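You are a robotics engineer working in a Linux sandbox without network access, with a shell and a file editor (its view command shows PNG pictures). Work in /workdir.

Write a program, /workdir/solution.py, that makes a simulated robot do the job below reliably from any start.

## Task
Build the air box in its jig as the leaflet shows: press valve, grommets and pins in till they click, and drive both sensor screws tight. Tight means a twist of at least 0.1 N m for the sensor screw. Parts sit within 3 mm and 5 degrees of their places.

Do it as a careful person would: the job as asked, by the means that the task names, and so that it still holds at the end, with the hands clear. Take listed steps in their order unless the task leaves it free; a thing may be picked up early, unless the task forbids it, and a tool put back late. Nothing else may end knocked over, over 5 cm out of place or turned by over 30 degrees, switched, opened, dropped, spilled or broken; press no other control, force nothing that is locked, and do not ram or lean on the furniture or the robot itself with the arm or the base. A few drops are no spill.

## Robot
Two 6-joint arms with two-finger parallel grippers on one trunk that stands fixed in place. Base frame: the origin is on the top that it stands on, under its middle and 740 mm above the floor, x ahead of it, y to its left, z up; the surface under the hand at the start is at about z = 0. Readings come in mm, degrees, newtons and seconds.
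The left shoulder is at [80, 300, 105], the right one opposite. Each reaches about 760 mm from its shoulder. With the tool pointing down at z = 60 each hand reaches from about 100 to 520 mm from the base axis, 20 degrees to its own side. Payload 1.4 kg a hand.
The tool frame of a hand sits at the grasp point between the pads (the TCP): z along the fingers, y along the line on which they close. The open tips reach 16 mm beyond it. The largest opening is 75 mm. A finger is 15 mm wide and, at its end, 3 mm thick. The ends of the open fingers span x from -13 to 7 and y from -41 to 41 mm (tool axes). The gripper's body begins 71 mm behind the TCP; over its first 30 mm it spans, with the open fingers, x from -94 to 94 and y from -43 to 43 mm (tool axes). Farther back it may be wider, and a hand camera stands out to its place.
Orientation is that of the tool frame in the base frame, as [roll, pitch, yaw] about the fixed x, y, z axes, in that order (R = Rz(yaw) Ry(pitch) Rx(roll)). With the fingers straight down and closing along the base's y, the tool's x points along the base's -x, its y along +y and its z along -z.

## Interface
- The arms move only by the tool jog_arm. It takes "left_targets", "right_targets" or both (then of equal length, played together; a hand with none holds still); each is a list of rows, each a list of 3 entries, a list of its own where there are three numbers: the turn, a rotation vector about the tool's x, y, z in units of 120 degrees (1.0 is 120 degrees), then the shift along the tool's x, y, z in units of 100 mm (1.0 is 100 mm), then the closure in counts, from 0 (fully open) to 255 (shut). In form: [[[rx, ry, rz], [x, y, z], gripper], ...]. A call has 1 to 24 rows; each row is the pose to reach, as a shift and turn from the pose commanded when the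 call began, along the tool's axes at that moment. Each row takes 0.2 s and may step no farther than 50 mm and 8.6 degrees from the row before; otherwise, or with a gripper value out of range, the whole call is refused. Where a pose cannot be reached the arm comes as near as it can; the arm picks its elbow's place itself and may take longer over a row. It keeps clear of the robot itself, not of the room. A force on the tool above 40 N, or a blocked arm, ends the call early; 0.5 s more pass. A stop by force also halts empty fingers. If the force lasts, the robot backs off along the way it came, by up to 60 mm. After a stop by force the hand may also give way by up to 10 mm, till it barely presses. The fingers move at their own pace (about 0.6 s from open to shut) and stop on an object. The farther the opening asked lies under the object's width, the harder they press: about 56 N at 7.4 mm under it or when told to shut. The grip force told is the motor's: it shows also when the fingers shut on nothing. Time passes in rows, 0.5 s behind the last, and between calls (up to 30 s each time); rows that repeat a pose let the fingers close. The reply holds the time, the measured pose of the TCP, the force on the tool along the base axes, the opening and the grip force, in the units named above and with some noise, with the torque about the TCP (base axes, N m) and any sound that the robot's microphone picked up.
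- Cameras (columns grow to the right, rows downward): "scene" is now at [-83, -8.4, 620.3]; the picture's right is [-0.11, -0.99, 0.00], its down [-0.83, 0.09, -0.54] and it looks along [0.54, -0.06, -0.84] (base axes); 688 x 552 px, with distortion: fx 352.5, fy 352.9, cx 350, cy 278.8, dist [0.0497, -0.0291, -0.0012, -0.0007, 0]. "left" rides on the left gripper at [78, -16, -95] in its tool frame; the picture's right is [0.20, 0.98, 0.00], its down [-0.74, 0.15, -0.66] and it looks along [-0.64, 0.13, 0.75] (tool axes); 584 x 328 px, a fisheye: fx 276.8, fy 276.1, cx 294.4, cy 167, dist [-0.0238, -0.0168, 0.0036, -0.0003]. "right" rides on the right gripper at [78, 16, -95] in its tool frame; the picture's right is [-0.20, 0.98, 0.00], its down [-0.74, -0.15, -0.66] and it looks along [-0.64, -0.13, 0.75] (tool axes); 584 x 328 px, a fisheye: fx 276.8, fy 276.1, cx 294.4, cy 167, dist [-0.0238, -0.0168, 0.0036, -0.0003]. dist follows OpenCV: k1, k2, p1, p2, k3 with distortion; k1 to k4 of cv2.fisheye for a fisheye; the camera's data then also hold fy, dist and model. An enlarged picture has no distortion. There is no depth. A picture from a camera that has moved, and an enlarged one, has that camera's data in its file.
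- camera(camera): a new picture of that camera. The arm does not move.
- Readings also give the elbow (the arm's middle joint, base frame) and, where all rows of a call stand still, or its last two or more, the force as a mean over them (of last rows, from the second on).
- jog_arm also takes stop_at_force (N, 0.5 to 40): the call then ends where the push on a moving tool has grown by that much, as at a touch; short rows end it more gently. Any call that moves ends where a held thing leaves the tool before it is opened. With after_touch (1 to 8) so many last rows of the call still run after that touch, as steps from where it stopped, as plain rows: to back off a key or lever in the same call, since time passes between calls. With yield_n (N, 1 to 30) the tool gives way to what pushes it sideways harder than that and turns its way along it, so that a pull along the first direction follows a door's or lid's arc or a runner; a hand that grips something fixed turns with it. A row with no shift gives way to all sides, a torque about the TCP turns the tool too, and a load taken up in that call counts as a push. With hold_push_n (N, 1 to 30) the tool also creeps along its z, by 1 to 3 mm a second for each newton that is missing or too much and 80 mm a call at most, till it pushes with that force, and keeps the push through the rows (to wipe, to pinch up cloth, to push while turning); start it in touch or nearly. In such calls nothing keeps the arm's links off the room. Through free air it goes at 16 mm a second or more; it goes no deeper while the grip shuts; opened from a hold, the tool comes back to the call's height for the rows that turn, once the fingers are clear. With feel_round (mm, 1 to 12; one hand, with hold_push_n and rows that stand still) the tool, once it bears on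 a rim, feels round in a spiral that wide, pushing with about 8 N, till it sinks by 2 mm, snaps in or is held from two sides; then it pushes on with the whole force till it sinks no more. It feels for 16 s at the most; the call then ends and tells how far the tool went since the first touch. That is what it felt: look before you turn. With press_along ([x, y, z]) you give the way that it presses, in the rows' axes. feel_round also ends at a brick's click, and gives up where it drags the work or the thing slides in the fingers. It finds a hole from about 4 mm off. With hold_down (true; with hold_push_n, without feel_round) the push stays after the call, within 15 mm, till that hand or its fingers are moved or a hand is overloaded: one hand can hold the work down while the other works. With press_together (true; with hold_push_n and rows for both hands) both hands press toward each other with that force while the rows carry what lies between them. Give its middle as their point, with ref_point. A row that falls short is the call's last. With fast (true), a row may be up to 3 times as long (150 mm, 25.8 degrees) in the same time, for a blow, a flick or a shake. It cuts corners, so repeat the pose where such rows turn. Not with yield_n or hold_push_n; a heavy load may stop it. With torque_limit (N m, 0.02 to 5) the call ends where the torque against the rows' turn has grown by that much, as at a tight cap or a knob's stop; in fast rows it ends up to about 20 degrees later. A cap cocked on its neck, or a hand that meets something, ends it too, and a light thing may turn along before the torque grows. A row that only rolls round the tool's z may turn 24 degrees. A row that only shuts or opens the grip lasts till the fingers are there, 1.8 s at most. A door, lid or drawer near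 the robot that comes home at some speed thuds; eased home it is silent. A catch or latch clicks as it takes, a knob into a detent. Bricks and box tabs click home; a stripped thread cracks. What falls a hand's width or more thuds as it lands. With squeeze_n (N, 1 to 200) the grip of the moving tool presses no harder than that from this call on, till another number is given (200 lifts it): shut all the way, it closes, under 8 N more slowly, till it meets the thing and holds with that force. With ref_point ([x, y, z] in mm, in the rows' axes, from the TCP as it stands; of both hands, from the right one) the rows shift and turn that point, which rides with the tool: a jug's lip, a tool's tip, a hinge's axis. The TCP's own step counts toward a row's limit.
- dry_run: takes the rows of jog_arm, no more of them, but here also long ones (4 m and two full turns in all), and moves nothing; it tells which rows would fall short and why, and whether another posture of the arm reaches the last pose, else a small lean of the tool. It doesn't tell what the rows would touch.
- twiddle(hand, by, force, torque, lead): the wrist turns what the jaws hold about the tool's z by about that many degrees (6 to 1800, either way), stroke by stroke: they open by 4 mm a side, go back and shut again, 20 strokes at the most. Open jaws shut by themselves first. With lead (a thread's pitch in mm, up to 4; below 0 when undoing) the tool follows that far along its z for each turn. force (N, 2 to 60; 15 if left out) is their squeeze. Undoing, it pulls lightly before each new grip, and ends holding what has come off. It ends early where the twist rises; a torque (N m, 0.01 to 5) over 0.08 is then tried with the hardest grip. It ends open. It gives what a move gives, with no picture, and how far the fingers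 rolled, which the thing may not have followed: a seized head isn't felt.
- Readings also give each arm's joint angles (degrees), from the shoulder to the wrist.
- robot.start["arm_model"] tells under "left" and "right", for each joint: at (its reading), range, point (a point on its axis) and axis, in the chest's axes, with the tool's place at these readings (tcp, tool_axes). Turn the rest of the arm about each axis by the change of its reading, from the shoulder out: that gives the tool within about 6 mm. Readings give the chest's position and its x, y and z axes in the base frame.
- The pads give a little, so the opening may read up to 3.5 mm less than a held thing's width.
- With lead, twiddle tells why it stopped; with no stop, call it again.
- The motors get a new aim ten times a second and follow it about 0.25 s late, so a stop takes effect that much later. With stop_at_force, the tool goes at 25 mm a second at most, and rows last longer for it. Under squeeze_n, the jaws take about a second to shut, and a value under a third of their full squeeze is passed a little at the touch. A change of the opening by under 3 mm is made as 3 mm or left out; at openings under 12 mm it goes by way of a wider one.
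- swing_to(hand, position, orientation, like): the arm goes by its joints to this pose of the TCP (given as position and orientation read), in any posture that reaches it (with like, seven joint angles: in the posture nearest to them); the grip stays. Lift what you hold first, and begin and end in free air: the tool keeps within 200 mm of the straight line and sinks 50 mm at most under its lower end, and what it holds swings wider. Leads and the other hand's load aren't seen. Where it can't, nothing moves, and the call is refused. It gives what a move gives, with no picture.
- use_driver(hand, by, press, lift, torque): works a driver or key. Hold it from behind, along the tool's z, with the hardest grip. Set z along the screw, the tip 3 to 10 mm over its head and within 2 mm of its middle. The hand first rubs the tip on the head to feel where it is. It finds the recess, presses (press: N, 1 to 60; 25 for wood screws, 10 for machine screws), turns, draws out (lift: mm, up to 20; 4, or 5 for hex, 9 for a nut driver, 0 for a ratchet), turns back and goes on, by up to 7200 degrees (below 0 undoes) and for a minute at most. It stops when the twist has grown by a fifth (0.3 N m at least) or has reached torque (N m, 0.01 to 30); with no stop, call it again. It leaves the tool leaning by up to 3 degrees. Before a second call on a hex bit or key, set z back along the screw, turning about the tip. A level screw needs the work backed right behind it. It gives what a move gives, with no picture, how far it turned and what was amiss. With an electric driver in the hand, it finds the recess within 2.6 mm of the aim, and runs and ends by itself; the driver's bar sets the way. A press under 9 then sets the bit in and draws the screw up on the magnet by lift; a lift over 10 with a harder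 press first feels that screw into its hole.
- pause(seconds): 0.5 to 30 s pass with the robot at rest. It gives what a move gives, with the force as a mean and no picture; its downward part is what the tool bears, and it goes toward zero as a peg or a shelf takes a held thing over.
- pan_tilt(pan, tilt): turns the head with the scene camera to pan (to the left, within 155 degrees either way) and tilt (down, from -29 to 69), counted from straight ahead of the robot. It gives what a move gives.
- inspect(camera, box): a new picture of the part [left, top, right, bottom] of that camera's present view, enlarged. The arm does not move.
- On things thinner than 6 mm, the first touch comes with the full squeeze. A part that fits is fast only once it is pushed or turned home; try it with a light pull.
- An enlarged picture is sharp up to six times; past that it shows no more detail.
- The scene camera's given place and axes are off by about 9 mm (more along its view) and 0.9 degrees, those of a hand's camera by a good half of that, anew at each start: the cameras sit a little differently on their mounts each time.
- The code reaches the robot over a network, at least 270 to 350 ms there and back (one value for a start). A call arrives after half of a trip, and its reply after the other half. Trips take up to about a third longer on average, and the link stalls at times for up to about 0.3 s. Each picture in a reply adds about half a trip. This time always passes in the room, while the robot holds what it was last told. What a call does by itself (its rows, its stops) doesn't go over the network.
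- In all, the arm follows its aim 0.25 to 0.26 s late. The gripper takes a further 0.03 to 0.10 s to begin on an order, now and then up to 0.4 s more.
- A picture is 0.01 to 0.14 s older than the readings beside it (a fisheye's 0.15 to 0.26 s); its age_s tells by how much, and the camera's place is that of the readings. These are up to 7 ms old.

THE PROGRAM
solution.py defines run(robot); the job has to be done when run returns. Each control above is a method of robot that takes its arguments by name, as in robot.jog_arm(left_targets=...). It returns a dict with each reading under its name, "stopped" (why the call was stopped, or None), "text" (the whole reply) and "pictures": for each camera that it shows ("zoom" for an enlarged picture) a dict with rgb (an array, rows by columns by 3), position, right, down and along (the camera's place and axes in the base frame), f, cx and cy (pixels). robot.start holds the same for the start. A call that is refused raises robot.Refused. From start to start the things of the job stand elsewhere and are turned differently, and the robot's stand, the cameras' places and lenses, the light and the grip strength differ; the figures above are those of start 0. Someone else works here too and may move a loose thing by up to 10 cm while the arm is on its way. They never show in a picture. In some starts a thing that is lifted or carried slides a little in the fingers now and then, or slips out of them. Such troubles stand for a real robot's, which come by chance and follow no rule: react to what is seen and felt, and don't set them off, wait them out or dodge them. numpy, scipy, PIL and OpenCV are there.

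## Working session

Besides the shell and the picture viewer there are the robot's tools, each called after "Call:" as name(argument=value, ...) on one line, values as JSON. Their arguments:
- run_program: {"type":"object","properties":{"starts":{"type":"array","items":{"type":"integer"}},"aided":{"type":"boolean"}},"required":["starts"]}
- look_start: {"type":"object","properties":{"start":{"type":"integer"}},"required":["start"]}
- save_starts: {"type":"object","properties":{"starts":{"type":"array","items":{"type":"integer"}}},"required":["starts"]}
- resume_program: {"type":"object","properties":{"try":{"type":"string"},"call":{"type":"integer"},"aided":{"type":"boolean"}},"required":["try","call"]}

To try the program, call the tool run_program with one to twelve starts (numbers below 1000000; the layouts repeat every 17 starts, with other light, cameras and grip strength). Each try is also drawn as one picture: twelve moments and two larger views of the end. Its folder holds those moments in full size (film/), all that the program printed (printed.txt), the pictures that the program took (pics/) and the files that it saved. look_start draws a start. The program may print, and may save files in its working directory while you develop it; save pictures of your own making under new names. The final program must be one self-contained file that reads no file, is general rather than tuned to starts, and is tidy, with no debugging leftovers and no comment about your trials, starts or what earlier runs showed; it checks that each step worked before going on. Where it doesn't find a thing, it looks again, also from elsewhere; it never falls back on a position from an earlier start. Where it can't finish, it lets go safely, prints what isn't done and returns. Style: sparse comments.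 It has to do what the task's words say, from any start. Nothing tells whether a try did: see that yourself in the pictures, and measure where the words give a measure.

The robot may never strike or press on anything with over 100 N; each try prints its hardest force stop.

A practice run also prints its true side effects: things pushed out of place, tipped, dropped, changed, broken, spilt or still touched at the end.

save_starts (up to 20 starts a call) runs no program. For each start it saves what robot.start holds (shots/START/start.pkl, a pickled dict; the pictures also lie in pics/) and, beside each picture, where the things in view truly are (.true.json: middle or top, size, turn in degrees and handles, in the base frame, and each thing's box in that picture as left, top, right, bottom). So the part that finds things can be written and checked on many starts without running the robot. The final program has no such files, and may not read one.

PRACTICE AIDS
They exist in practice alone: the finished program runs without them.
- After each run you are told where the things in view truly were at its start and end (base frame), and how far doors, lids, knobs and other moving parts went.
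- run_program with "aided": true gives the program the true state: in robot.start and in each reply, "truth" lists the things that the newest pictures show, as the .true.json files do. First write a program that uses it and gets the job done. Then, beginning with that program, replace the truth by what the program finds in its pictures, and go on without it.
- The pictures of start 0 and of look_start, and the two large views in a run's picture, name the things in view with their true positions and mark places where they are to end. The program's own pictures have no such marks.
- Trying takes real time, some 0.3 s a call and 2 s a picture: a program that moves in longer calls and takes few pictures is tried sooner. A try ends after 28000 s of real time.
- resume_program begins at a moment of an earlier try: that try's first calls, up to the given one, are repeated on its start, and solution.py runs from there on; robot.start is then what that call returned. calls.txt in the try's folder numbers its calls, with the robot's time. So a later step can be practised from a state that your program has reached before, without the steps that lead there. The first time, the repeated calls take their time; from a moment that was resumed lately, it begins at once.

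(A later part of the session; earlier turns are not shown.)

```bash
cd /workdir; cat src/g_find.py
```

```text
# ---------------------------------------------------------------- what is on the bench

MAT = np.array([-.38, -.15, 0], np.float32)
# Ranges of red and of blue against green, and of brightness against the mat, all on a log scale.
GREY = (-.14, .14), (-.14, .14)
COLOURS = dict(
    **dict.fromkeys(PLATES, (*GREY, (.15, 9))), housing=(*GREY, (-9, -.6)), cover=(*GREY, (-.6, .05)),
    filter=((.1, 9), (-9, -.2)), sensor=((-9, -.12), (.12, 9)), grommet=((.42, 9), (-.55, .1)),
    valve=((-9, -.5), (-9, -.36)), pin=((-.15, .42), (-9, -.6)), screw=GREY, mat=((-.62, -.17), (-.33, 0)))
SPOTS = np.stack(np.meshgrid(*[np.arange(2, n, 4.) + c for n, c in zip(CELLS, CORNER)], [0.], indexing='ij'), -1)[:, :, 0]


def tints(view):
    levels = np.log(cv2.blur(view.rgb, (3, 3)) + np.float32(4))
    return np.dstack([levels[..., 0] - levels[..., 1], levels[..., 2] - levels[..., 1], levels.mean(2)])


def grey_point(view):
    """What grey of the mat's brightness looks like in a picture that shows much of the mat."""
    tint = tints(view)
    green = (tint[..., 0] < -.17) & (tint[..., 1] > -.4) & (tint[..., 1] < .1) & (tint[..., 2] > 4.2)
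    return np.median(tint[green], 0) - MAT if green.mean() > .03 else np.zeros(3)


def coloured(view, kind, grey):
    tint = tints(view) - grey
    return np.all([(tint[..., k] > low) & (tint[..., k] < high) for k, (low, high) in enumerate(COLOURS[kind])], 0)


def widened(mask, pixels):
    return cv2.dilate(mask.astype(np.uint8), np.ones((2 * round(pixels) + 1,) * 2)) > 0


def from_above(view, mask, height=0.):
    """A mask of the picture laid on the spots of the bench."""
    return cv2.remap(mask.astype(np.uint8), view.project(SPOTS + height * UP).astype(np.float32), None, cv2.INTER_NEAREST)


def peaks(values, radius, least):
    values = values.astype(np.float32)
    while values.max() > least:
        row, column = np.unravel_index(values.argmax(), values.shape)
        yield row, column
        cv2.circle(values, (int(column), int(row)), math.ceil(radius), 0, -1)


def doubt(kind):
    """How far a thing that was found by a coarse search may be off."""
    return spread((8, 8, 8, .7, .7, 2) if kind in PLATES else (4, 4, 1.5, .4, .4, 2) if kind in LARGE else (3, 3, .6, 2.5, 2.5, 8))


class Head:
    """The scene camera."""

    def __init__(self, robot):
        self.robot, self.lens = robot, robot.start['pictures']['scene']
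        self.size, self.mount, self.T = np.array(self.lens['rgb'].shape[1::-1]), pose(), None

    def picture(self, centre=None, radius=0.):
        low, high = 0 * self.size, self.size
        if centre is not None:
            p = apply(inv(self.T), centre)
            half = self.size / 2 * np.clip(2 * self.lens['f'] * radius * norm(p) / p[2] ** 2 / self.size[1], 1 / 6, 1)
            middle = np.clip((self.lens['cx'], self.lens['cy']) + self.lens['f'] * p[:2] / p[2], half, self.size - half)
            low, high = middle - half, middle + half
        zoom = self.robot.inspect(camera='scene', box=np.r_[low, high].tolist())['pictures']['zoom']
        self.T = camera_pose(zoom) @ self.mount
        return View(zoom, self.T)


class Bench:
    """The things on the bench, and where it is bare or taken up by something else."""

    def __init__(self, robot):
        self.head = Head(robot)
        self.things = [Thing(SHAPES['pole'], pose(), 'pole')]
        self.things += [Thing(SHAPES['base'], pose((60, 300 * side, 0), rz(90 - 90 * side)), 'base') for side in (1, -1)]
        self.unknown, self.mat = np.zeros(CELLS, np.float32), np.zeros(SPOTS.shape[:2], bool)
        self.table, self.fitted, self.mistakes = self.mat, [], []

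    def all(self, *kinds):
        return [t for t in self.things if t.kind in kinds]

    def one(self, kind):
        return self.all(kind)[0]

    def loose(self, *kinds):
        return [t for t in self.all(*kinds) if t not in self.fitted]

    def missing(self, kind):
        return COUNTS.get(kind, 1) - len(self.all(kind))

    def ground(self, *without):
        return Ground([t for t in self.things if t not in without], self.unknown)

    def on_table(self, point):
        row, column = np.clip((point[:2] - CORNER) // 4, 0, np.array(self.table.shape) - 1).astype(int)
        return self.table[row, column]

    def survey(self):
        """Checks the loose things from the head and looks for those that are missing."""
        wide = self.head.picture()
        grey = grey_point(wide)
        mat = from_above(wide, coloured(wide, 'mat', grey) & (tints(wide)[..., 2] > grey[2] - .7))
        self.find_table(mat)
        if not self.all(*PLATES):
            self.find_plates(wide, grey)
        for kinds in (LARGE, SMALL):
            for part in self.loose(*kinds):
                if not self.still_there(self.head.picture(part.middle, part.shape.radius + 15), part, grey):
                    self.things.remove(part)
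            for kind in set(kinds) & set(LARGE):
                if self.missing(kind):
                    self.find_large(wide, kind, grey)
        self.mat, self.unknown = (mat > 0) & self.table, 0 * self.unknown
        self.find_small(self.tiles(wide), self.head.picture, grey)
        self.find_unknown(wide)

    def find_table(self, mat):
        _, labels, stats, _ = cv2.connectedComponentsWithStats(cv2.morphologyEx(mat, cv2.MORPH_OPEN, np.ones((7, 7))))
        cells = np.argwhere((stats[labels, cv2.CC_STAT_AREA] > 1500) & (labels > 0))[:, ::-1].astype(np.int32)
        if not len(cells):
            raise Setback('the bench is not in view')
        self.table = self.table | (cv2.fillConvexPoly(0 * mat, cv2.convexHull(cells), 1) > 0)

    def find_unknown(self, wide):
        """Whatever else stands ahead on the bench counts as tall."""
        other = self.table & ~self.mat & (from_above(wide, ~widened(wide.covered(self.things), 2)) > 0) & (SPOTS[..., 0] > 300)
        other = cv2.morphologyEx(other.astype(np.uint8), cv2.MORPH_OPEN, np.ones((11, 11)))
        heights = np.minimum(16 * cv2.distanceTransform(other, cv2.DIST_L2, 3), 280)
        self.unknown = cv2.resize(heights, tuple(CELLS[::-1].tolist()))

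    def find_plates(self, wide, grey):
        """Finds the fixed plates, and from them and the arms' feet how the camera sits on the head."""
        given, wide.cov, bases = wide.T, spread((7, 7, 7, .8, .8, .8)), self.all('base')
        aim_view(wide, bases, self.things, 3.5, (-1, 0, 1))
        refine([(wide, base) for base in bases], [wide], self.things, (3, 2, 1.5, 1), [given])
        self.head.mount = inv(given) @ wide.T
        for kind in PLATES:
            self.find_large(wide, kind, grey)
        plates = self.all(*PLATES)
        if self.missing('jig'):
            self.things = [t for t in self.things if t not in plates]
            raise Setback('the jig is not in view')
        for plate in plates:
            plate.T = pose(wide.ground(wide.project(plate.T[:3, 3])), rz(heading(plate.T[:3, 0])))
            plate.cov = spread((8, 8, .02, .01, .01, 2))
        refine([(wide, t) for t in plates + bases], [wide] + plates, self.things, means=[given] + [t.T for t in plates])
        self.head.mount = inv(given) @ wide.T
        pairs = [(self.head.picture(t.middle, t.shape.radius + 10), t) for t in plates + bases]
        views = [wide] + [view for view, _ in pairs]
        refine(pairs, [views] + plates, self.things, means=[given] + [t.T for t in plates])
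        self.head.mount = inv(given) @ wide.T
        for plate in plates:
            plate.cov = spread((1.2, 1.2, .3, .1, .1, .3))

    def find_large(self, wide, kind, grey):
        shape, ground, results = SHAPES[kind], self.ground(), []
        mask = from_above(wide, coloured(wide, kind, grey) & ~wide.covered(self.all(*PLATES, *LARGE) if kind in PLATES else []),
                          shape.middle[2])
        density = cv2.blur(np.float32(mask * self.table * (SPOTS[..., 0] > 120) * (SPOTS[..., 0] < 680)), (27, 27))
        for cell in itertools.islice(peaks(density, 24, .25), 6):
            thing = Thing(shape, kind=kind)
            thing.cov, found = doubt(kind), []
            for level in {0, min(12, ground.height(SPOTS[cell]))}:
                thing.T = shifted(RESTS[kind][0], SPOTS[cell] + level * UP)
                found += search(wide, thing, self.things, 45, range(0, 360, 5), 4)
            results.append((fit_best(wide, thing, self.things, best_of(found, 6)), thing))
        for _, thing in sorted(results, key=lambda r: -r[0])[:2]:
            view = self.head.picture(thing.middle, shape.radius + 15)
            flipped = thing.T @ pose(R=rz(180))
            found = [c for thing.T in (thing.T, flipped) for c in search(view, thing, self.things, 14, (-3, 0, 3), 2)]
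            support = fit_best(view, thing, self.things, best_of(found, 4))
            if support > .5:
                thing.cov = spread((1.5, 1.5, .8, .3, .3, .7))
                return self.things.append(thing)

    def still_there(self, view, part, grey):
        support, count = view.support(part, self.things, 3)
        if count < 30:
            return True
        before, cov, part.cov = part.T, part.cov, doubt(part.kind)
        support = fit_best(view, part, self.things, best_of(search(view, part, self.things, 5), 1))
        part.cov = cov
        if norm(between(before, part.T)) < 3:
            part.T = before
        return support > .5 and (part.kind in LARGE or self.colour_share(view, part, grey, self.things) > .3)

    def tiles(self, wide):
        """Enlarged pictures that cover the part of the bench within reach."""
        spots = SPOTS[self.table][::7]
        spots = spots[(norm(np.abs(spots[:, :2]) - (60, 300), axis=1) < 620) & (spots[:, 0] > 20) & (spots[:, 0] < 660)]
        spots = spots[wide.inside(wide.project(spots), 20)]
        while len(spots) > 40:
            pixels = wide.project(spots)
            inside = np.all(np.abs(pixels[:, None] - pixels[::5]) < self.head.size / 7.5, 2)
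            centre = spots[::5][inside.sum(0).argmax()]
            p = apply(inv(wide.T), centre)
            view = self.head.picture(centre, self.head.size[1] / 6 / wide.scale(centre) * p[2] / norm(p))
            spots = spots[~view.inside(view.project(spots), 25) & ~inside[:, inside.sum(0).argmax()]]
            yield view

    def find_small(self, views, closer, grey, fingers=()):
        """Looks for the missing small parts in these views; closer gives a view of one place."""
        views = list(views) if any(map(self.missing, SMALL)) else []
        ground = self.ground(*self.all(*SMALL))
        for kind in filter(self.missing, SMALL):
            others, radius = [*self.things, *fingers], SHAPES[kind].radius
            seeds = sorted((s for view in views for s in self.seeds(view, kind, grey, ground, others)), key=lambda s: -s[0])
            tried, found = [], []
            for _, point in seeds:
                if sum(s > (.62 if kind == 'screw' else .72) for s, _ in found) >= self.missing(kind) or len(tried) > 15:
                    break
                if all(norm(point - p) > .8 * radius for p in tried + self.mistakes + [t.middle for _, t in found]):
                    tried.append(point)
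                    view = closer(point, radius + 25)
                    support, thing = self.match(view, kind, view.project(point), ground, others)
                    rivals = [f for f in found if thing.overlaps(f[1])]
                    if (support > max([.5] + [s for s, _ in rivals]) and not any(map(thing.overlaps, self.all(*SMALL)))
                            and self.colour_share(view, thing, grey, others) > .3):
                        found = [f for f in found if f not in rivals] + [(support, thing)]
            self.things += best_of(found, self.missing(kind))

    def seeds(self, view, kind, grey, ground, others):
        """Points where a part of this kind may lie, each with its promise."""
        shape, rest = SHAPES[kind], RESTS[kind][0]
        scale = view.scale(view.ground(view.size / 2))
        mask = np.float32(coloured(view, kind, grey) & ~widened(view.covered(self.all(*SMALL, 'base', 'pole')), scale))
        if kind == 'screw':
            mat, known = coloured(view, 'mat', grey), view.covered(self.all(*PLATES, *LARGE))
            unlike = norm(view.rgb.astype(np.float32) - cv2.medianBlur(view.rgb, 2 * round(12 * scale) + 1), axis=2) > 22
            edges = np.zeros_like(mat)
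            for thing in others:
                u, v = view.project(apply(thing.T, view.visible(thing, others, 5000)[0])).round().astype(int).T
                edges[v, u] = True
            mask *= (unlike | ~known) * (1 - .6 * widened(edges, 1.3 * scale))
            mask *= cv2.blur(np.float32(mat | known), (round(40 * scale),) * 2) > .75
        size = shape.radius * scale
        near, far = (cv2.GaussianBlur(mask, (0, 0), k * size) for k in (.5, 1.3))
        for row, column in itertools.islice(peaks(near - 1.3 * far, size, .06), 25):
            place = self.lying_at(view, (column, row), rest, shape, ground)[0]
            thing = Thing(shape, shifted(rest, place))
            if self.on_table(place) and 10 < place[0] < 680 and place[2] < 170:
                score = search(view, thing, others, .5 * shape.radius, range(0, 360, 24))[0][0] if kind == 'screw' else 0
                yield score + (near - 1.3 * far)[row, column] - .012 * min(place[2], 25), thing.middle

    @staticmethod
    def lying_at(view, pixel, rest, shape, ground):
        """The places on which a resting thing shows at a pixel, the lowest first."""
        levels = np.arange(0, min(170, view.T[2, 3] - 60))
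        places = np.array([view.ground(pixel, level + apply(rest, shape.middle)[2]) for level in levels])
        places[:, 2] = ground.height(places)
        gaps = levels - places[:, 2]
        borne = np.abs(gaps) < .8
        borne[1:] &= ~borne[:-1]
        borne &= levels >= levels[gaps < -8].max(initial=0) - 8
        return places[borne][:3] if borne.any() else places[[np.abs(gaps).argmin()]]

    def match(self, view, kind, pixel, ground, others):
        """The likeliest pose of a small part that shows near a pixel, and how well the picture bears it out."""
        thing, results = Thing(SHAPES[kind], kind=kind), []
        thing.cov = doubt(kind)
        for reach in (.7, .35):
            starts = []
            for rest in RESTS[kind]:
                turns = [0] if kind in HEADS and abs(rest[2, 2]) > .95 else range(0, 360, 12)
                for place in self.lying_at(view, pixel, rest, thing.shape, ground):
                    thing.T = shifted(rest, place)
                    found = search(view, thing, others, reach * thing.shape.radius, turns, 3)
                    starts += [(score - .15 * k, T) for k, (score, T) in enumerate(found)]
            for T in best_of(starts, 10):
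                support = fit_best(view, thing, others, [T])
                shown = len(view.visible(thing, others)[0]) / (len(view.visible(thing, border=-999)[0]) + 1)
                points = apply(thing.T, thing.shape.points)
                astray = abs(np.percentile(ground.height(points) - points[:, 2], 98)) > 3.5
                results.append((support * min(1, .3 + shown) - .08 * astray - .002 * thing.middle[2], thing.T))
            support, thing.T = max(results, key=lambda r: r[0])
            pixel = view.project(thing.middle)
            if support < .35:
                break
        return support, thing

    @staticmethod
    def colour_share(view, thing, grey, others):
        points = apply(thing.T, .75 * view.visible(thing, others)[0] + .25 * thing.shape.middle)
        u, v = np.clip(view.project(points).round().astype(int), 0, view.size - 1).T
        return coloured(view, thing.kind, grey)[v, u].sum() / max(len(u), 20)
```

```bash
cd /workdir; cat src/h_hands.py src/i_job.py
```

```text
# ---------------------------------------------------------------- seeing and moving with a hand

READY = np.array([0, 5, 90, 55, 0, 0.])
SURE = spread((.3, .3, .2, .1, .1, .1))


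class Lost(Setback):
    """A part is not where it was thought to be."""

    def __init__(self, part):
        super().__init__(f'the {part.kind} is not where it was')
        self.part = part


def parked(side):
    return np.array([145 * side, 25, 75, 70, 0, 0.])


class Hand(Arm):
    """An arm that knows the bench."""

    def __init__(self, robot, name, bench):
        super().__init__(robot, name)
        self.bench, self.is_parked, self.handicap = bench, False, 0.
        self.grip = self.grip_width = None

    def around(self):
        """All that may hide something from the camera."""
        if self.held:
            self.held.T = self.T @ self.grip
        return self.bench.things + [Thing(fingers_shape(self.width), self.T)]

    def load(self):
        if self.held:
            shape = self.held.shape
            return apply(self.grip, shape.points[::1 + len(shape.points) // 150])

    def travel(self, goal, opening=None, without=None, then=()):
        """Goes to these readings along a way that is clear, provided that the postures then are allowed as well."""
        if np.isnan([goal, *then]).any():
            raise Setback('out of reach')
        widest = max(self.width, opening or 0)
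        chain = route(self, self.q, goal, self.bench.ground(self.held, without), widest, self.load())
        if chain is None:
            raise Setback('no clear way')
        pace = 26 if self.held and self.held.kind in LARGE else 38

        def eased(length):
            t = np.linspace(0, 1, math.ceil(length / pace + 2.5) + 1)[1:]
            ramp = min(.5, 2.5 / len(t))
            return length * np.interp(t, *zip(*[(u, np.clip(u, 0, ramp) ** 2 / (2 * ramp) + np.clip(u - ramp, 0, None)
                                                 - np.clip(u - 1 + ramp, 0, None) ** 2 / (2 * ramp))
                                                for u in np.linspace(0, 1, 50)])) / (1 - ramp)

        path = resample(chain, eased)[0]
        if not self.in_step:
            self.swing(self.q)
        self.check(np.array([*path[::-1 - len(path) // 12][::-1], *then]), widest)
        self.steer(path, rest=3, opening=opening)
        self.is_parked = False

    def park(self):
        if not self.is_parked:
            self.travel(np.r_[self.q[0], READY[1:]])
            self.play([parked(self.side)])
            self.is_parked = True

    def find_eye(self, views):
        """Where the camera sits on the hand, from how the open fingers show in it."""
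        fingers = Thing(fingers_shape(self.width), inv(self.eye))
        fingers.cov = spread((8, 8, 12, .7, .7, .7))
        for view in views:
            view.T = pose()
        if len(views) == 1:
            starts = []
            for depth in range(-20, 21, 4):
                fingers.T = shifted(inv(self.given_eye), inv(self.given_eye)[:3, 3] * depth / 125)
                points, tangents = views[0].visible(fingers, (), 200)
                shifts = np.c_[grid(16, 1.), np.zeros(len(grid(16, 1.)))]
                scores = views[0].scores(apply(fingers.T, points), tangents @ fingers.T[:3, :3].T, shifts, 3)
                starts.append((scores.max(), shifted(fingers.T, shifts[scores.argmax()])))
            fit_best(views[0], fingers, (), [T for _, T in sorted(starts, key=lambda s: -s[0])[:4]])
        fingers.T = pose(fingers.T[:3, 3], inv(self.given_eye)[:3, :3])
        refine([(view, fingers) for view in views], [fingers], (), (3, 2, 1.5, 1, 1))
        self.eye = inv(fingers.T)
        return views[-1].support(fingers)[0]

    def landmarks(self, view, others):
        return [t for t in self.bench.all(*PLATES, *LARGE)
                if t is not self.held and len(view.visible(t, others)[0]) > 30]

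    def lock_on(self, view, others):
        """Finds the camera's pose where it is known only roughly."""
        results = []
        doubt = math.sqrt(np.linalg.eigvalsh(view.cov[3:, 3:]).max())
        start = view.T
        for view.T in scattered(start, .6 * view.cov, 8):
            marks = self.landmarks(view, others)
            if marks:
                aim_view(view, marks, others, 2.5 * doubt + 2, np.arange(-2, 2.1, 1) * min(doubt, 2.5))
                refine([(view, t) for t in marks], [view], others, (8, 5, 5, 3, 3, 1.5))
                scores = np.array([view.support(t, others, 2.5) for t in marks])
                results.append((np.average(scores[:, 0], weights=scores[:, 1] + 1), view.T))
                if results[-1][0] > .65:
                    break
        view.T = max(results, key=lambda r: r[0])[1] if results else start

    def locate(self, view, others, unsure=()):
        """Fits the camera and the large things in view to one another; gives those that were seen."""
        view.T, view.cov, _ = self.camera()
        prior = view.T
        if np.trace(view.cov[:3, :3]) > 3 ** 2 or np.trace(view.cov[3:, 3:]) > .7 ** 2:
            self.lock_on(view, others)
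        marks = [t for t in self.landmarks(view, others) if t not in unsure]
        while marks:
            free = [view] + marks
            before = [x.T for x in free]
            cov = refine([(view, t) for t in marks], free, others, means=[prior] + before[1:])
            seen = [t for t in marks if view.support(t, others)[0] > .45]
            if len(seen) == len(marks):
                self.learn(view.T, cov[:6, :6])
                for k, t in enumerate(marks, 1):
                    t.cov = cov[6 * k:6 * k + 6, 6 * k:6 * k + 6] * .9 + .1 * t.cov + .3 * SURE
                break
            for x, T in zip(free, before):
                x.T = T
            marks = seen
        view.T = self.camera()[0]
        return marks

    def calibrate(self):
        """Looks at the large things from several postures, until the hand's true place is known."""
        rng, views, good = np.random.default_rng(1), [], 0
        q = rng.uniform((-75, -10, 60, 35, -40, -70), (75, 50, 130, 82, 40, 70), (1500, 6))
        q = q[self.bench.ground().clearance(self, q, OPEN, wide=True) > 45]
        cameras = self.frames(q)[-1] @ self.eye
        points = np.vstack([apply(t.T, t.shape.points[::len(t.shape.points) // 40]) for t in self.bench.all(*PLATES, *LARGE)])
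        p = (points - cameras[:, None, :3, 3]) @ cameras[:, :3, :3]
        shown = np.sum((norm(p[..., :2], axis=2) < .5 * p[..., 2]) & (p[..., 2] < 400), 1)
        q = q[np.argsort(-shown)[:120]]
        for _ in range(9):
            gains = [np.linalg.slogdet(J @ self.P @ J.T + SURE)[1] for J in (self.model(x)[1] for x in q)]
            k = np.argmax(gains - norm(q - self.q, axis=1) / 80)
            self.travel(q[k], OPEN)
            q = np.delete(q, k, 0)
            view = self.picture(self.T[:3, 3])
            if self.find_eye(views + [view]) > .5:
                views.append(view)
                good += bool(self.locate(view, self.around()))
            if good >= 4:
                self.calibrated = True
                return
        raise Setback(f'the {self.name} hand does not find itself in its pictures')

    def look(self, *unsure):
        """A picture of what lies before the fingers, with the hand's place and its load's fitted to it."""
        view = self.picture(self.T[:3, 3])
        if self.held:
            self.see_grip(view)
        self.locate(view, self.around(), unsure)
        return view

    def see_grip(self, view):
        part, others = self.held, self.around()
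        if self.width < self.grip_width - 4.5:
            self.held = None
            raise Lost(part)
        lever = carried(part.T[:3, 3] - apply(self.T, PAD))
        part.cov = lever @ spread((1.5, .7, 1.5, 1.5, 3, 1.5), self.T) @ lever.T
        between_pads, before = self.T @ pose(PAD, rx(-90)), part.T
        support = fit_best(view, part, others, [before] + [
            T for _, T in search(view, part, others, 3, (-3, 0, 3), 2, between_pads)])
        if support < .75:
            starts, part.T = [part.T], before
            starts += [T for _, T in search(view, part, others, 12, np.arange(-60, 61, 3 if part.kind in LARGE else 6), 5, between_pads)]
            support = fit_best(view, part, others, starts, .01)
        if support > .45:
            self.grip = inv(self.T) @ part.T
        return support

    def see_part(self, part, reach=10, turn=12):
        """Finds a loose part again near where it was."""
        view = self.look(part)
        others, large = self.around(), part.kind in LARGE
        part.cov = spread((3, 3, 1, .3, .3, 2) if large else (3, 3, .6, 1.5, 1.5, 8))
        before, turns = part.T, np.arange(-turn, turn + 1, 6) / (3 if large else 1)
        if part.kind in HEADS and abs(part.T[2, 2]) > .95:
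            turns = [0]
        if fit_best(view, part, others, [T for _, T in search(view, part, others, reach, turns, keep=3)]) < .55:
            part.T = before
            raise Lost(part)
        if large:
            self.locate(view, others)

    def tool_for(self, part, T, G, width, push=0., lift=30., stay=.001):
        """The best tool pose for holding a part by the grip G with the part at T; stay is the cost of a degree's turn."""
        grips = Grips([(G, width, 0.)], GRIPS[part.kind].angles)
        costs = grip_costs(self, part.kind, T, self.bench.ground(part), push, lift, grips, 3)[0]
        costs += [stay * norm(between(self.T, T @ turn @ G)[3:]) for turn in grips.turns]
        if not np.isfinite(costs.min()):
            raise Setback(f'no room for the hand at the {part.kind}')
        return T @ grips.turns[costs.argmin()] @ G

    def pick(self, part, k):
        G, width = GRIPS[part.kind].poses[k], GRIPS[part.kind].widths[k]
        tool = self.tool_for(part, part.T, G, width)
        self.travel(self.joints(raised(tool, 30)), opening_for(part.kind, width), part, [self.joints(tool)])
        self.see_part(part)
        tool = self.tool_for(part, part.T, G, width, stay=.1)
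        self.line(raised(tool, 14))
        self.settle(raised(tool, 14), weights=np.diag([1, 1, .3, .3, .3, .3]), within=1.2, tries=2)
        self.line(tool, 7)
        self.settle(tool, weights=np.diag([1, 1, 1, .3, .3, .3]), within=1, tries=2)
        off = between(inv(G), inv(self.T) @ tool @ inv(G)) * (1, 0, 1, 0, 1, 0)
        self.shut()
        if not width - 4 < self.width < width + 3:
            self.let_go(30)
            raise Lost(part)
        self.held, self.grip, self.grip_width = part, nudged(inv(G), off), width
        self.line(raised(self.T, 28))
        self.look()

    def shut(self):
        """Shuts the fingers; their knock on a thin wall may stop the call."""
        try:
            self.fingers(0)
        except Stopped:
            self.fingers(0)

    def let_go(self, rise, gap=7.):
        part, self.held = self.held, None
        if part:
            part.T = self.T @ self.grip
        self.fingers(self.width + gap)
        self.steer(climb(self, self.q, np.linspace(0, rise, 5)[1:])[1:])

    def set_down(self, T):
        part = self.held
        tool = self.tool_for(part, T, inv(self.grip), self.grip_width)
        self.travel(self.joints(raised(tool, 22)), then=[self.joints(tool)])
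        self.look()
        tool = self.tool_for(part, T, inv(self.grip), self.grip_width, stay=.1)
        self.line(raised(tool, 5), 8)
        self.settle(raised(tool, 5), weights=np.diag([.3, .3, 1, .4, .4, .1]), within=1, tries=2)
        self.line(raised(tool, -1), 3)
        self.let_go(30)
        part.T = T

    def aim_at(self, host, seat, depth, push, lift):
        """Brings the held part just over the mouth of its seat; gives the tool's pose with the part home."""
        part, large = self.held, self.held.kind in LARGE
        tool = self.tool_for(part, host.T @ seat, inv(self.grip), self.grip_width, push, lift)
        seat = inv(host.T) @ tool @ self.grip
        self.travel(self.joints(raised(tool, lift)), then=[self.joints(tool)])
        weights = np.diag([1, 1, .25, 1, 1, 1.3] if large else [1, 1, .25, .2, .2, .02 if part.kind in HEADS else .2])
        for attempt in range(4):
            self.look()
            tool = host.T @ seat @ inv(self.grip)
            q = self.joints(raised(tool, depth - 2))
            q[1] += 6 / jacobian(self.frames(q), tool[:3, 3])[2, 1]
            above, tip = self.model(q)[0], apply(self.grip, (0, 0, part.shape.corners[:, 2].min()))
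            if attempt and norm(weights @ between(self.T @ pose(tip), above @ pose(tip))) < .8:
                break
            if norm(between(self.T, above)[:3]) > 3:
                self.line(above, 8)
            self.settle(above, tip, weights)
        return tool

    def enter(self, tool, depth):
        """Lowers the held part from over the mouth of its seat; gives how far it still is from home."""
        sink = (tool[2, 3] + depth - 3 - self.T[2, 3]) / jacobian(self.frames(self.q), tool[:3, 3])[2, 1]
        self.steer([self.q + (0, sink * k / 3, 0, 0, 0, 0) for k in (1, 2, 3)], free=False)
        self.line(raised(tool, -1.5), 4, free=False)
        return self.T[2, 3] - tool[2, 3]

    @property
    def clicked(self):
        return 'snap' in self.sounds or 'click' in self.sounds

    def press(self, tool, point, forces):
        """Pushes a point of the tool straight down, harder and harder, until something clicks."""
        q, self.sounds = self.joints(tool), ''
        for force in forces:
            self.steer([q], rest=3, free=False, push=wind_up(self.frames(q), -force * UP, point))
            if self.clicked:
                break
        self.steer([self.q], rest=0, free=False)
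        return self.clicked


# ---------------------------------------------------------------- the job

class Job:
    def __init__(self, robot):
        self.bench = Bench(robot)
        self.hands = [Hand(robot, name, self.bench) for name in ('left', 'right')]

    def use(self, hand):
        """Clears the bench for this hand; tells whether it was ready for work."""
        for other in self.hands:
            other.handicap = float(other is not hand)
            if other is not hand:
                other.park()
        if hand.calibrated:
            return True
        hand.calibrate()
        return False

    def stops(self, part, ground):
        spots = free_spots(ground, self.bench.mat, part.shape.radius, self.hands, self.bench.one('jig').T[:2, 3])
        return stops_for(part.kind, spots)

    def fetch(self, part, goals):
        """Takes a part up so that it can go to one of the goals; gives the hand and that goal's pose."""
        for _ in range(8):
            ground = self.bench.ground(part)
            way = cheapest_way(self.hands, part.kind, part.T, goals(ground), self.stops(part, ground), ground)
            if way is None:
                raise Setback(f'no way to bring the {part.kind} to its place')
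            (hand, k, T), *later = way[1]
            if self.use(hand):
                hand.pick(part, k)
                if not later:
                    return hand, T
                hand.set_down(T)
                hand.see_part(part)
        raise Setback(f'the {part.kind} does not come to lie as needed')

    def clear_jig(self):
        jig = self.bench.one('jig')
        for part in self.bench.all(*HEADS, 'sensor'):
            if np.all(np.abs(apply(inv(jig.T), part.middle)[:2]) < (160, 100)):
                hand, T = self.fetch(part, lambda ground: [
                    (release, 0, 30) for release, rest in self.stops(part, ground) if np.allclose(release, rest)])
                hand.set_down(T)
```

```bash
cd /workdir; cat dev/aid.py dev/eng.py dev/stk.py dev/sol_x1.py dev/ed.py dev/lay.py; cat lg.sh; cat solution.py
```

```text
"""dev helpers: truth-seeded bench, logging"""
from lay import *
import lay,os,time
from rec import Rec
T0=time.time()
def log(*a):
    with open('log.txt','a') as f: print(f'[{time.time()-T0:4.0f}]',*a,file=f)
def things_of(r):
    t=r.get('truth',[]); return t.get('things',[]) if isinstance(t,dict) else t
def startno(): return int(os.getcwd().split('start')[-1].split('_')[0])
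def truth_survey(bench,robot):
    s=startno()
    tr=things_of(robot.inspect(camera='scene',box=[0,0,688,552]))
    if not bench.all('jig'):
        for t in plates(s)[:3]: t.cov=spread((1.5,1.5,.3,.1,.1,.4)); bench.things.append(t)
        dx,dy=SHIFT[s%17]; bench.mat[420:1000,1100-700+dy:1100+500+dy]=True
    for t in truth(s%17):
        if not any(t['name']==u['name'] and (t['name'] not in ('mount grommet','locking pin','sensor screw') or norm(np.subtract(t['centre'],u['centre']))<15) for u in tr): tr.append(t)
    for t in tr:
        x=from_truth(t)
        if x is None:
            b=Shape(50); b.block(-t['size'][0]/2,t['size'][0]/2,-t['size'][1]/2,t['size'][1]/2,0,t['foot_top_z'][1]); x=Thing(b.done(),pose((*t['centre'][:2],0),rz(t['yaw'])),'x')
        x.cov=spread((1.5,1.5,.4,.2,.2,.7)) if x.kind in LARGE else spread((2,2,.5,2,2,5))
        bench.things.append(x)
NPIC=[0]
def snap(view,things,others,tag):
    NPIC[0]+=1; os.makedirs('ov',exist_ok=True)
    cv2.imwrite(f'ov/{NPIC[0]:03d}_{tag}.jpg',overlay(view,things,others,1.4)[...,::-1],[1,88])
def instrument(robot):
    def wrapm(cls,name,fmt):
        f=getattr(cls,name)
        def g(self,*a,**k):
            try: r=f(self,*a,**k)
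            except Exception as e: log(' ',name,'raised',repr(e)); raise
            fmt(self,r,a,k); return r
        setattr(cls,name,g)
    loc=Hand.locate
    def locate(self,view,others,unsure=()):
        T=view.T; m=loc(self,view,others,unsure)
        log('    locate',self.name[0],'d',between(T,view.T),[(x.kind[:3],round(view.support(x,others)[0],2)) for x in m]); return m
    Hand.locate=locate
    def looked(s,v,a,k):
        s._v=v
        if not a: snap(v,[t for t in s.bench.things if t.kind in SHAPES]+s.around()[-1:],s.around(),s.name[0]+'_look')
    wrapm(Hand,'look',looked)
    pic=Arm.picture
    def picture(s,*a):
        v=pic(s,*a); os.makedirs('st',exist_ok=True)
        d={k:getattr(s,k) for k in ('name','x','P','q','way','eye','given_eye','grip','grip_width','width')}
        pickle.dump(dict(arm=d,held=s.bench.things.index(s.held) if s.held else None,things=[(t.kind,t.T,t.cov) for t in s.bench.things],pic=dict(rgb=cv2.imencode('.png',v.rgb)[1],f=v.f,cx=v.c[0]+.5,cy=v.c[1]+.5)),open(f'st/{NPIC[0]+1:03d}.pkl','wb'))
        return v
    Arm.picture=picture
    sp=Hand.see_part
    def see_part(s,part,*a,**k):
        T=part.T
        try: sp(s,part,*a,**k)
        finally:
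            log('    see',part.kind,'d',between(T,part.T),'sup',s._v.support(part,s.around())); snap(s._v,[t for t in s.bench.things if t.kind in SHAPES]+s.around()[-1:],s.around(),s.name[0]+'_see')
    Hand.see_part=see_part
    sg=Hand.see_grip
    def see_grip(s,v):
        G=s.grip; r=sg(s,v); log('    grip d',between(G,s.grip),'sup',round(r,2),'w',s.width); return r
    Hand.see_grip=see_grip
    wrapm(Arm,'settle',lambda s,r,a,k: log('    settle',round(r,2)))
    pk=Hand.pick
    def pick(s,part,k):
        log('pick',s.name,part.kind,'k',k,'at',part.middle,'call',len(robot.log)); return pk(s,part,k)
    Hand.pick=pick
    wrapm(Hand,'set_down',lambda s,r,a,k: log('set_down',a[0][:3,3],'call',len(robot.log)))
    wrapm(Hand,'enter',lambda s,r,a,k: log('  enter left',round(r,2),'off',between(a[0],s.T),'snd',s.sounds,'call',len(robot.log)))
    call=Arm.call
    def c(s,control,**k):
        try: call(s,control,**k)
        finally:
            ex=[l for l in robot.last['text'].splitlines() if not l.startswith(('left_','right_','time_s','chest','head','truth','left joints','right joints'))]
            if ex: log('    TEXT',ex[:3])
    Arm.call=c
def tru(robot,name):
    return [(t['centre'],t['yaw'],t['tilt']) for t in things_of(robot.inspect(camera='scene',box=[0,0,688,552])) if t['name'].endswith(name)]
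def begin(robot):
    robot=Rec(robot); job=Job(robot); instrument(robot)
    for a in job.hands: a.play([READY,parked(a.side)]); a.is_parked=True
    truth_survey(job.bench,robot)
    return robot,job

def restore(path):
    d=pickle.load(open(path,'rb'))
    class R: start=pickle.load(open('/workdir/shots/0/start.pkl','rb'))
    b=Bench(R); all_=[]
    for k,T,c in d['things']:
        t=Thing(SHAPES.get(k),T,k); t.cov=c; all_.append(t)
    b.things=[t for t in all_ if t.shape]
    h=Hand(R,d['arm']['name'],b); h.__dict__.update(d['arm']); h.held=all_[d['held']] if d['held'] is not None else None
    p=d['pic']; p['rgb']=cv2.imdecode(p['rgb'],1); v=View(p,None); v.T,v.cov,_=h.camera()
    return h,v


class _P(pickle.Pickler):
    def persistent_id(s,o):
        if isinstance(o,Rec): return 'robot'
        if isinstance(o,Shape):
            for k,v in SHAPES.items():
                if v is o: return k
        if isinstance(o,View): return 'none'
def checkpoint(robot,job,tag,**extra):
    n=getattr(robot,'base',0)+len(robot.log) if 'base' in robot.__dict__ else len(robot.log)
    os.makedirs('cp',exist_ok=True)
    for t in job.bench.things: t.relief=None
    import gzip
    with gzip.open(f'cp/{tag}.pkl','wb',1) as f: _P(f).dump((job,n,extra))
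    log('CHECKPOINT',tag,'call',n)
def resume(robot,path):
    import gzip
    robot=Rec(robot)
    class U(pickle.Unpickler):
        def persistent_load(s,k): return robot if k=='robot' else None if k=='none' else SHAPES[k]
    job,n,extra=U(gzip.open(path)).load(); robot.base=n; instrument(robot)
    return robot,job,extra
import os,glob
for _f in sorted(glob.glob('/workdir/src/*.py')): exec(compile(open(_f).read(),_f,'exec'))
np.set_printoptions(precision=2,suppress=True,linewidth=200)
def overlay(view,things,others=(),gain=1,zoom=1):
    im=(255*(view.rgb/255.)**(1/gain)).astype('u1')
    im=cv2.resize(im,None,fx=zoom,fy=zoom,interpolation=cv2.INTER_CUBIC)
    for t in things:
        p,u=view.visible(t,list(things)+list(others),3000)
        if len(p)==0: continue
        px,n=view.normals(apply(t.T,p),u@t.T[:3,:3].T); o,s=view.nearest_edges(px,n,1.5)
        for (x,y),a,b in zip((px+.5)*zoom-.5,o,s):
            cv2.circle(im,(int(x*16),int(y*16)),8*zoom+6,(0,255,255) if abs(a)<1.2 and b>.1 else (255,0,255),-1,cv2.LINE_AA,4)
    return im
from aid import *
def full(robot,name):
    return [(t['centre'],t['yaw'],t['tilt'],t['foot_top_z']) for t in things_of(robot.inspect(camera='scene',box=[0,0,688,552])) if t['name'].endswith(name) and t['centre'][2]>40]
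def tool_at(foot,yaw,lean,x):
    """the screw's axis meets the tip's end at tool x; the lowest corner is level with foot"""
    Rr=rz(yaw)@ry(180+lean); p=foot-Rr@(x,0,15.5)
    p[2]+=foot[2]-(p+TIP@Rr.T)[:,2].min()
    return pose(p,Rr)
def stroke(hand,path,push,opening,**k):
    """path runs from the start of the turn to its end; the hand is at its end"""
    way=np.sign(np.diff(path,axis=0)); way=np.vstack([way[:1],way])
    fwd=[q+hand.lag(w)+p for q,w,p in zip(path,way,push)]
    back=[q+hand.lag(-w)+p for q,w,p in zip(path[:-1],way[1:],push)][::-1]
    aims=[hand.aim]+back+[back[-1]]*2+fwd[1:]+[fwd[-1]]*2
    hand.play(aims,[opening]*(len(back)+2)+[0]*(len(fwd)+2),**k)
import sys; sys.path.insert(0,'/workdir/dev')
from aid import *
import traceback
def place(robot,job,kind,host,at,push,lift,depth,done,release=True):
    b=job.bench; host=b.one(host)
    for part in [t for t in b.all(kind) if t not in done and t.T[2,2]>-.9]*2:
        try: hand,T=job.fetch(part,lambda g:[(host.T@pose(at),push,lift)]); break
        except Setback as e: log('setback',e)
    done.append(part)
    tool=hand.aim_at(host,pose(at),depth,push,lift)
    checkpoint(robot,job,f'over_{kind}{len(done)}',hand=hand,tool=tool,part=part)
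    hand.enter(tool,depth)
    if push:
        q=hand.joints(tool); p=apply(host.T,at); hand.sounds=''
        for f in (4,8,12,16,20,25,30):
            if f>push or hand.clicked: break
            hand.steer([q],rest=3,free=False,push=wind_up(hand.frames(q),-f*UP,p))
            log('  F',f,between(tool,hand.T),hand.force)
        hand.steer([q],free=False); log('  ease',between(tool,hand.T),hand.force)
    checkpoint(robot,job,f'in_{kind}{len(done)}',hand=hand,tool=tool,part=part)
    if not release: return hand,part
    hand.let_go(35); part.T=host.T@pose(at)
    try: hand.see_part(part)
    except Lost: pass
    log('placed',kind,between(host.T@pose(at),part.T),tru(robot,kind),'call',len(robot.log))
    checkpoint(robot,job,f'done_{kind}{len(done)}',hand=hand,tool=tool,part=part)
def run(robot):
    robot,job=begin(robot); b=job.bench; done=[]
    try:
        if startno()<50:
            job.clear_jig()
            for st in [('housing','jig',(0,0,12),0,28,16),('filter','housing',(0,0,23.5),0,54,46),('cover','housing',(0,0,63),0,24,7),('pin','cover',(*LUGS[0],13),30,26,16),('pin','cover',(*LUGS[3],13),30,26,16),('sensor','cover',(*SOCKET,65),10,32,23.7),('screw','cover',(*SCREW_HOLES[1],78.9),0,14,3.4)]:
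                place(robot,job,*st,done)
            for h in job.hands: h.park()
        else:
            job.clear_jig(); cover=b.one("cover")
            dx,dy=SHIFT[startno()%17]
            hand,T=job.fetch(cover,lambda g:[(pose((335+dx,-100+dy,26),rz(-90)),0,30)]); hand.set_down(T); hand.see_part(cover)
            place(robot,job,'sensor','cover',(*SOCKET,65),10,32,23.7,done)
            hand,part=place(robot,job,'screw','cover',(*SCREW_HOLES[1],78.9),0,14,3.4,done,False)
            log(tru(robot,'screw'))
    except Exception as e: log(traceback.format_exc()[-900:])
    robot.save()
def sub(f,a,b):
    f='/workdir/src/'+f if '/' not in f else f
    s=open(f).read(); assert s.count(a)==1,(f,s.count(a),a); open(f,'w').write(s.replace(a,b))
def cut(f,a,b,new):
    """replace from a up to (not including) b"""
    f='/workdir/src/'+f if '/' not in f else f
    s=open(f).read(); i=s.index(a); j=s.index(b,i+1) if b else len(s); open(f,'w').write(s[:i]+new+s[j:])
import sys; sys.path[:0]=['/workdir/dev','/workdir']
from eng import *
import json,pickle
NAMES={'compact housing':'housing','panel filter':'filter','compact cover':'cover','plug-in sensor':'sensor','drain valve':'valve','mount grommet':'grommet','locking pin':'pin','sensor screw':'screw'}
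SHIFT={0:(0,0),1:(0,0),2:(0,-100),3:(0,400),4:(0,-200),5:(0,300),6:(0,300),7:(0,0),8:(0,150),9:(-50,-50),10:(0,0),11:(-50,-50),12:(0,-100),13:(0,0),14:(0,0),15:(0,0),16:(0,-100)}
def truth(s):
    T=[]
    for c in ('scene','left','right'):
        for t in json.load(open(f'/workdir/shots/{s}/pics/000_{c}.true.json'))['things']:
            if not any(t['name']==u['name'] and t.get('centre')==u.get('centre') for u in T): T.append(t)
    return T
def from_truth(t):
    k=NAMES.get(t['name'])
    if not k: return None
    sh=SHAPES[k]
    R=rz(t['yaw'])@ry(t['tilt'])
    if k in ('pin','screw') or (k in HEADS and 20<t['tilt']<160): R=rz(t['yaw'])@ry(-t['tilt'])
    if k=='driver': R=rz(t['yaw'])@ry(-t['tilt'])@ry(90)
    if k=='sensor' and t['tilt']>5: R=rz(t['yaw'])@rx(t['tilt'])
    return Thing(sh,pose(np.array(t['centre'])-R@sh.middle,R),k)
def plates(s):
    dx,dy=SHIFT[s%17]
    return [Thing(SHAPES[k],pose((x+dx,y+dy,0),rz(-90)),k) for k,x,y in (('jig',335,-100),('rack',295,205),('stand',295,-390))]+[Thing(SHAPES['pole'],pose(),'pole')]
#!/bin/bash
# lg.sh RUN FROM_PATTERN [lines]
grep -v -E "locate|^\s+File|^\s+[~^]" runs/$1/log.txt | awk -v p="$2" '$0~p{f=1} f' | head -${3:-80} | sed -E 's/ +/ /g; s/\[ /[/g; s/(0\.[0-9]{2})[0-9]+/\1/g' | cut -c1-170
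import sys; sys.path.insert(0,'/workdir/dev')
from stk import *
import traceback
def run(robot):
    robot,job,ex=resume(robot,'/workdir/runs/025_start53/cp/s40.pkl'); b=job.bench; hand=ex['hand']; part=ex['part']
    def drv():
        for cam in ('scene','right'):
            r=robot.camera(camera=cam)
            for t in things_of(r):
                if 'driver' in t['name']: return t
    try:
        hand.fingers(18); hand.steer(climb(hand,hand.q,[10,20,35])[1:])
        d=b.one('driver'); b.things.remove(d)
        u=unit(np.array([-1,4.,26])*(1,.68,1)); u=unit(np.array([-.005,.105,1])); c=np.array([295.5,-553,82.])
        R=turn_onto(UP,u)@rz(180-47)@ry(180); T=pose(c,R)
        if leeway(hand.joints(raised(T,55)))<2: R=turn_onto(UP,u)@rz(-47)@ry(180); T=pose(c,R)
        log(hand.joints(T),hand.joints(raised(T,55)))
        hand.travel(hand.joints(raised(T,55)),60); hand.look(); hand.line(raised(T,20)); hand.settle(raised(T,20),tries=2); hand.line(T); hand.settle(T,tries=2,within=1); hand.shut(); log('w',hand.width,drv())
        hand.line(shifted(hand.T,u*55)); t=drv(); log(t,hand.T)
        foot=apply(b.one('cover').T,(*SCREW_HOLES[1],72.5))
        Tt=pose(foot+(0,0,62+14),rz(20)@ry(180))
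        q=hand.joints(Tt)
        hand.steer(resample([hand.q,climb(hand,hand.q,[40])[1],climb(hand,q,[30])[1],q],20)[0][1:])
        Tt=pose(foot+(0,0,68),rz(-10)@ry(180)); hand.line(Tt); hand.look(); log(hand.settle(Tt,tries=4),hand.q,drv())
        def tip():
            t=drv(); return np.array(t['centre'])+47.5*(rz(t['yaw'])@ry(t['tilt']))[:,0]
        for rep in range(2):
            Tt=pose(foot+(0,0,68),rz(60)@ry(180)); hand.line(Tt); hand.look()
            for _ in range(2):
                hand.settle(Tt,point=(0,0,62),tries=3); p=tip(); log('tip',p); Tt=shifted(hand.T,np.array([335,-195,100.])-p)
            hand.settle(Tt,point=(0,0,62),tries=3); log('tip',tip()); robot.inspect(camera='right',box=[230,50,370,190])
            ax=pose((*tip()[:2],0)); T0=raised(hand.T,-6)
            for a in range(0,-161,-8):
                T=ax@pose(R=rz(a))@inv(ax)@T0; q=hand.joints(T)
                hand.steer([q],rest=1,free=False,push=wind_up(hand.frames(q),-16*UP,ax[:3,3]+97*UP))
                log(a,between(T,hand.T),hand.force,robot.last['right_moment'],full(robot,'screw')[0][1])
            hand.line(raised(hand.T,8))
    except Exception as e: log(traceback.format_exc()[-900:])
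    robot.save()
```

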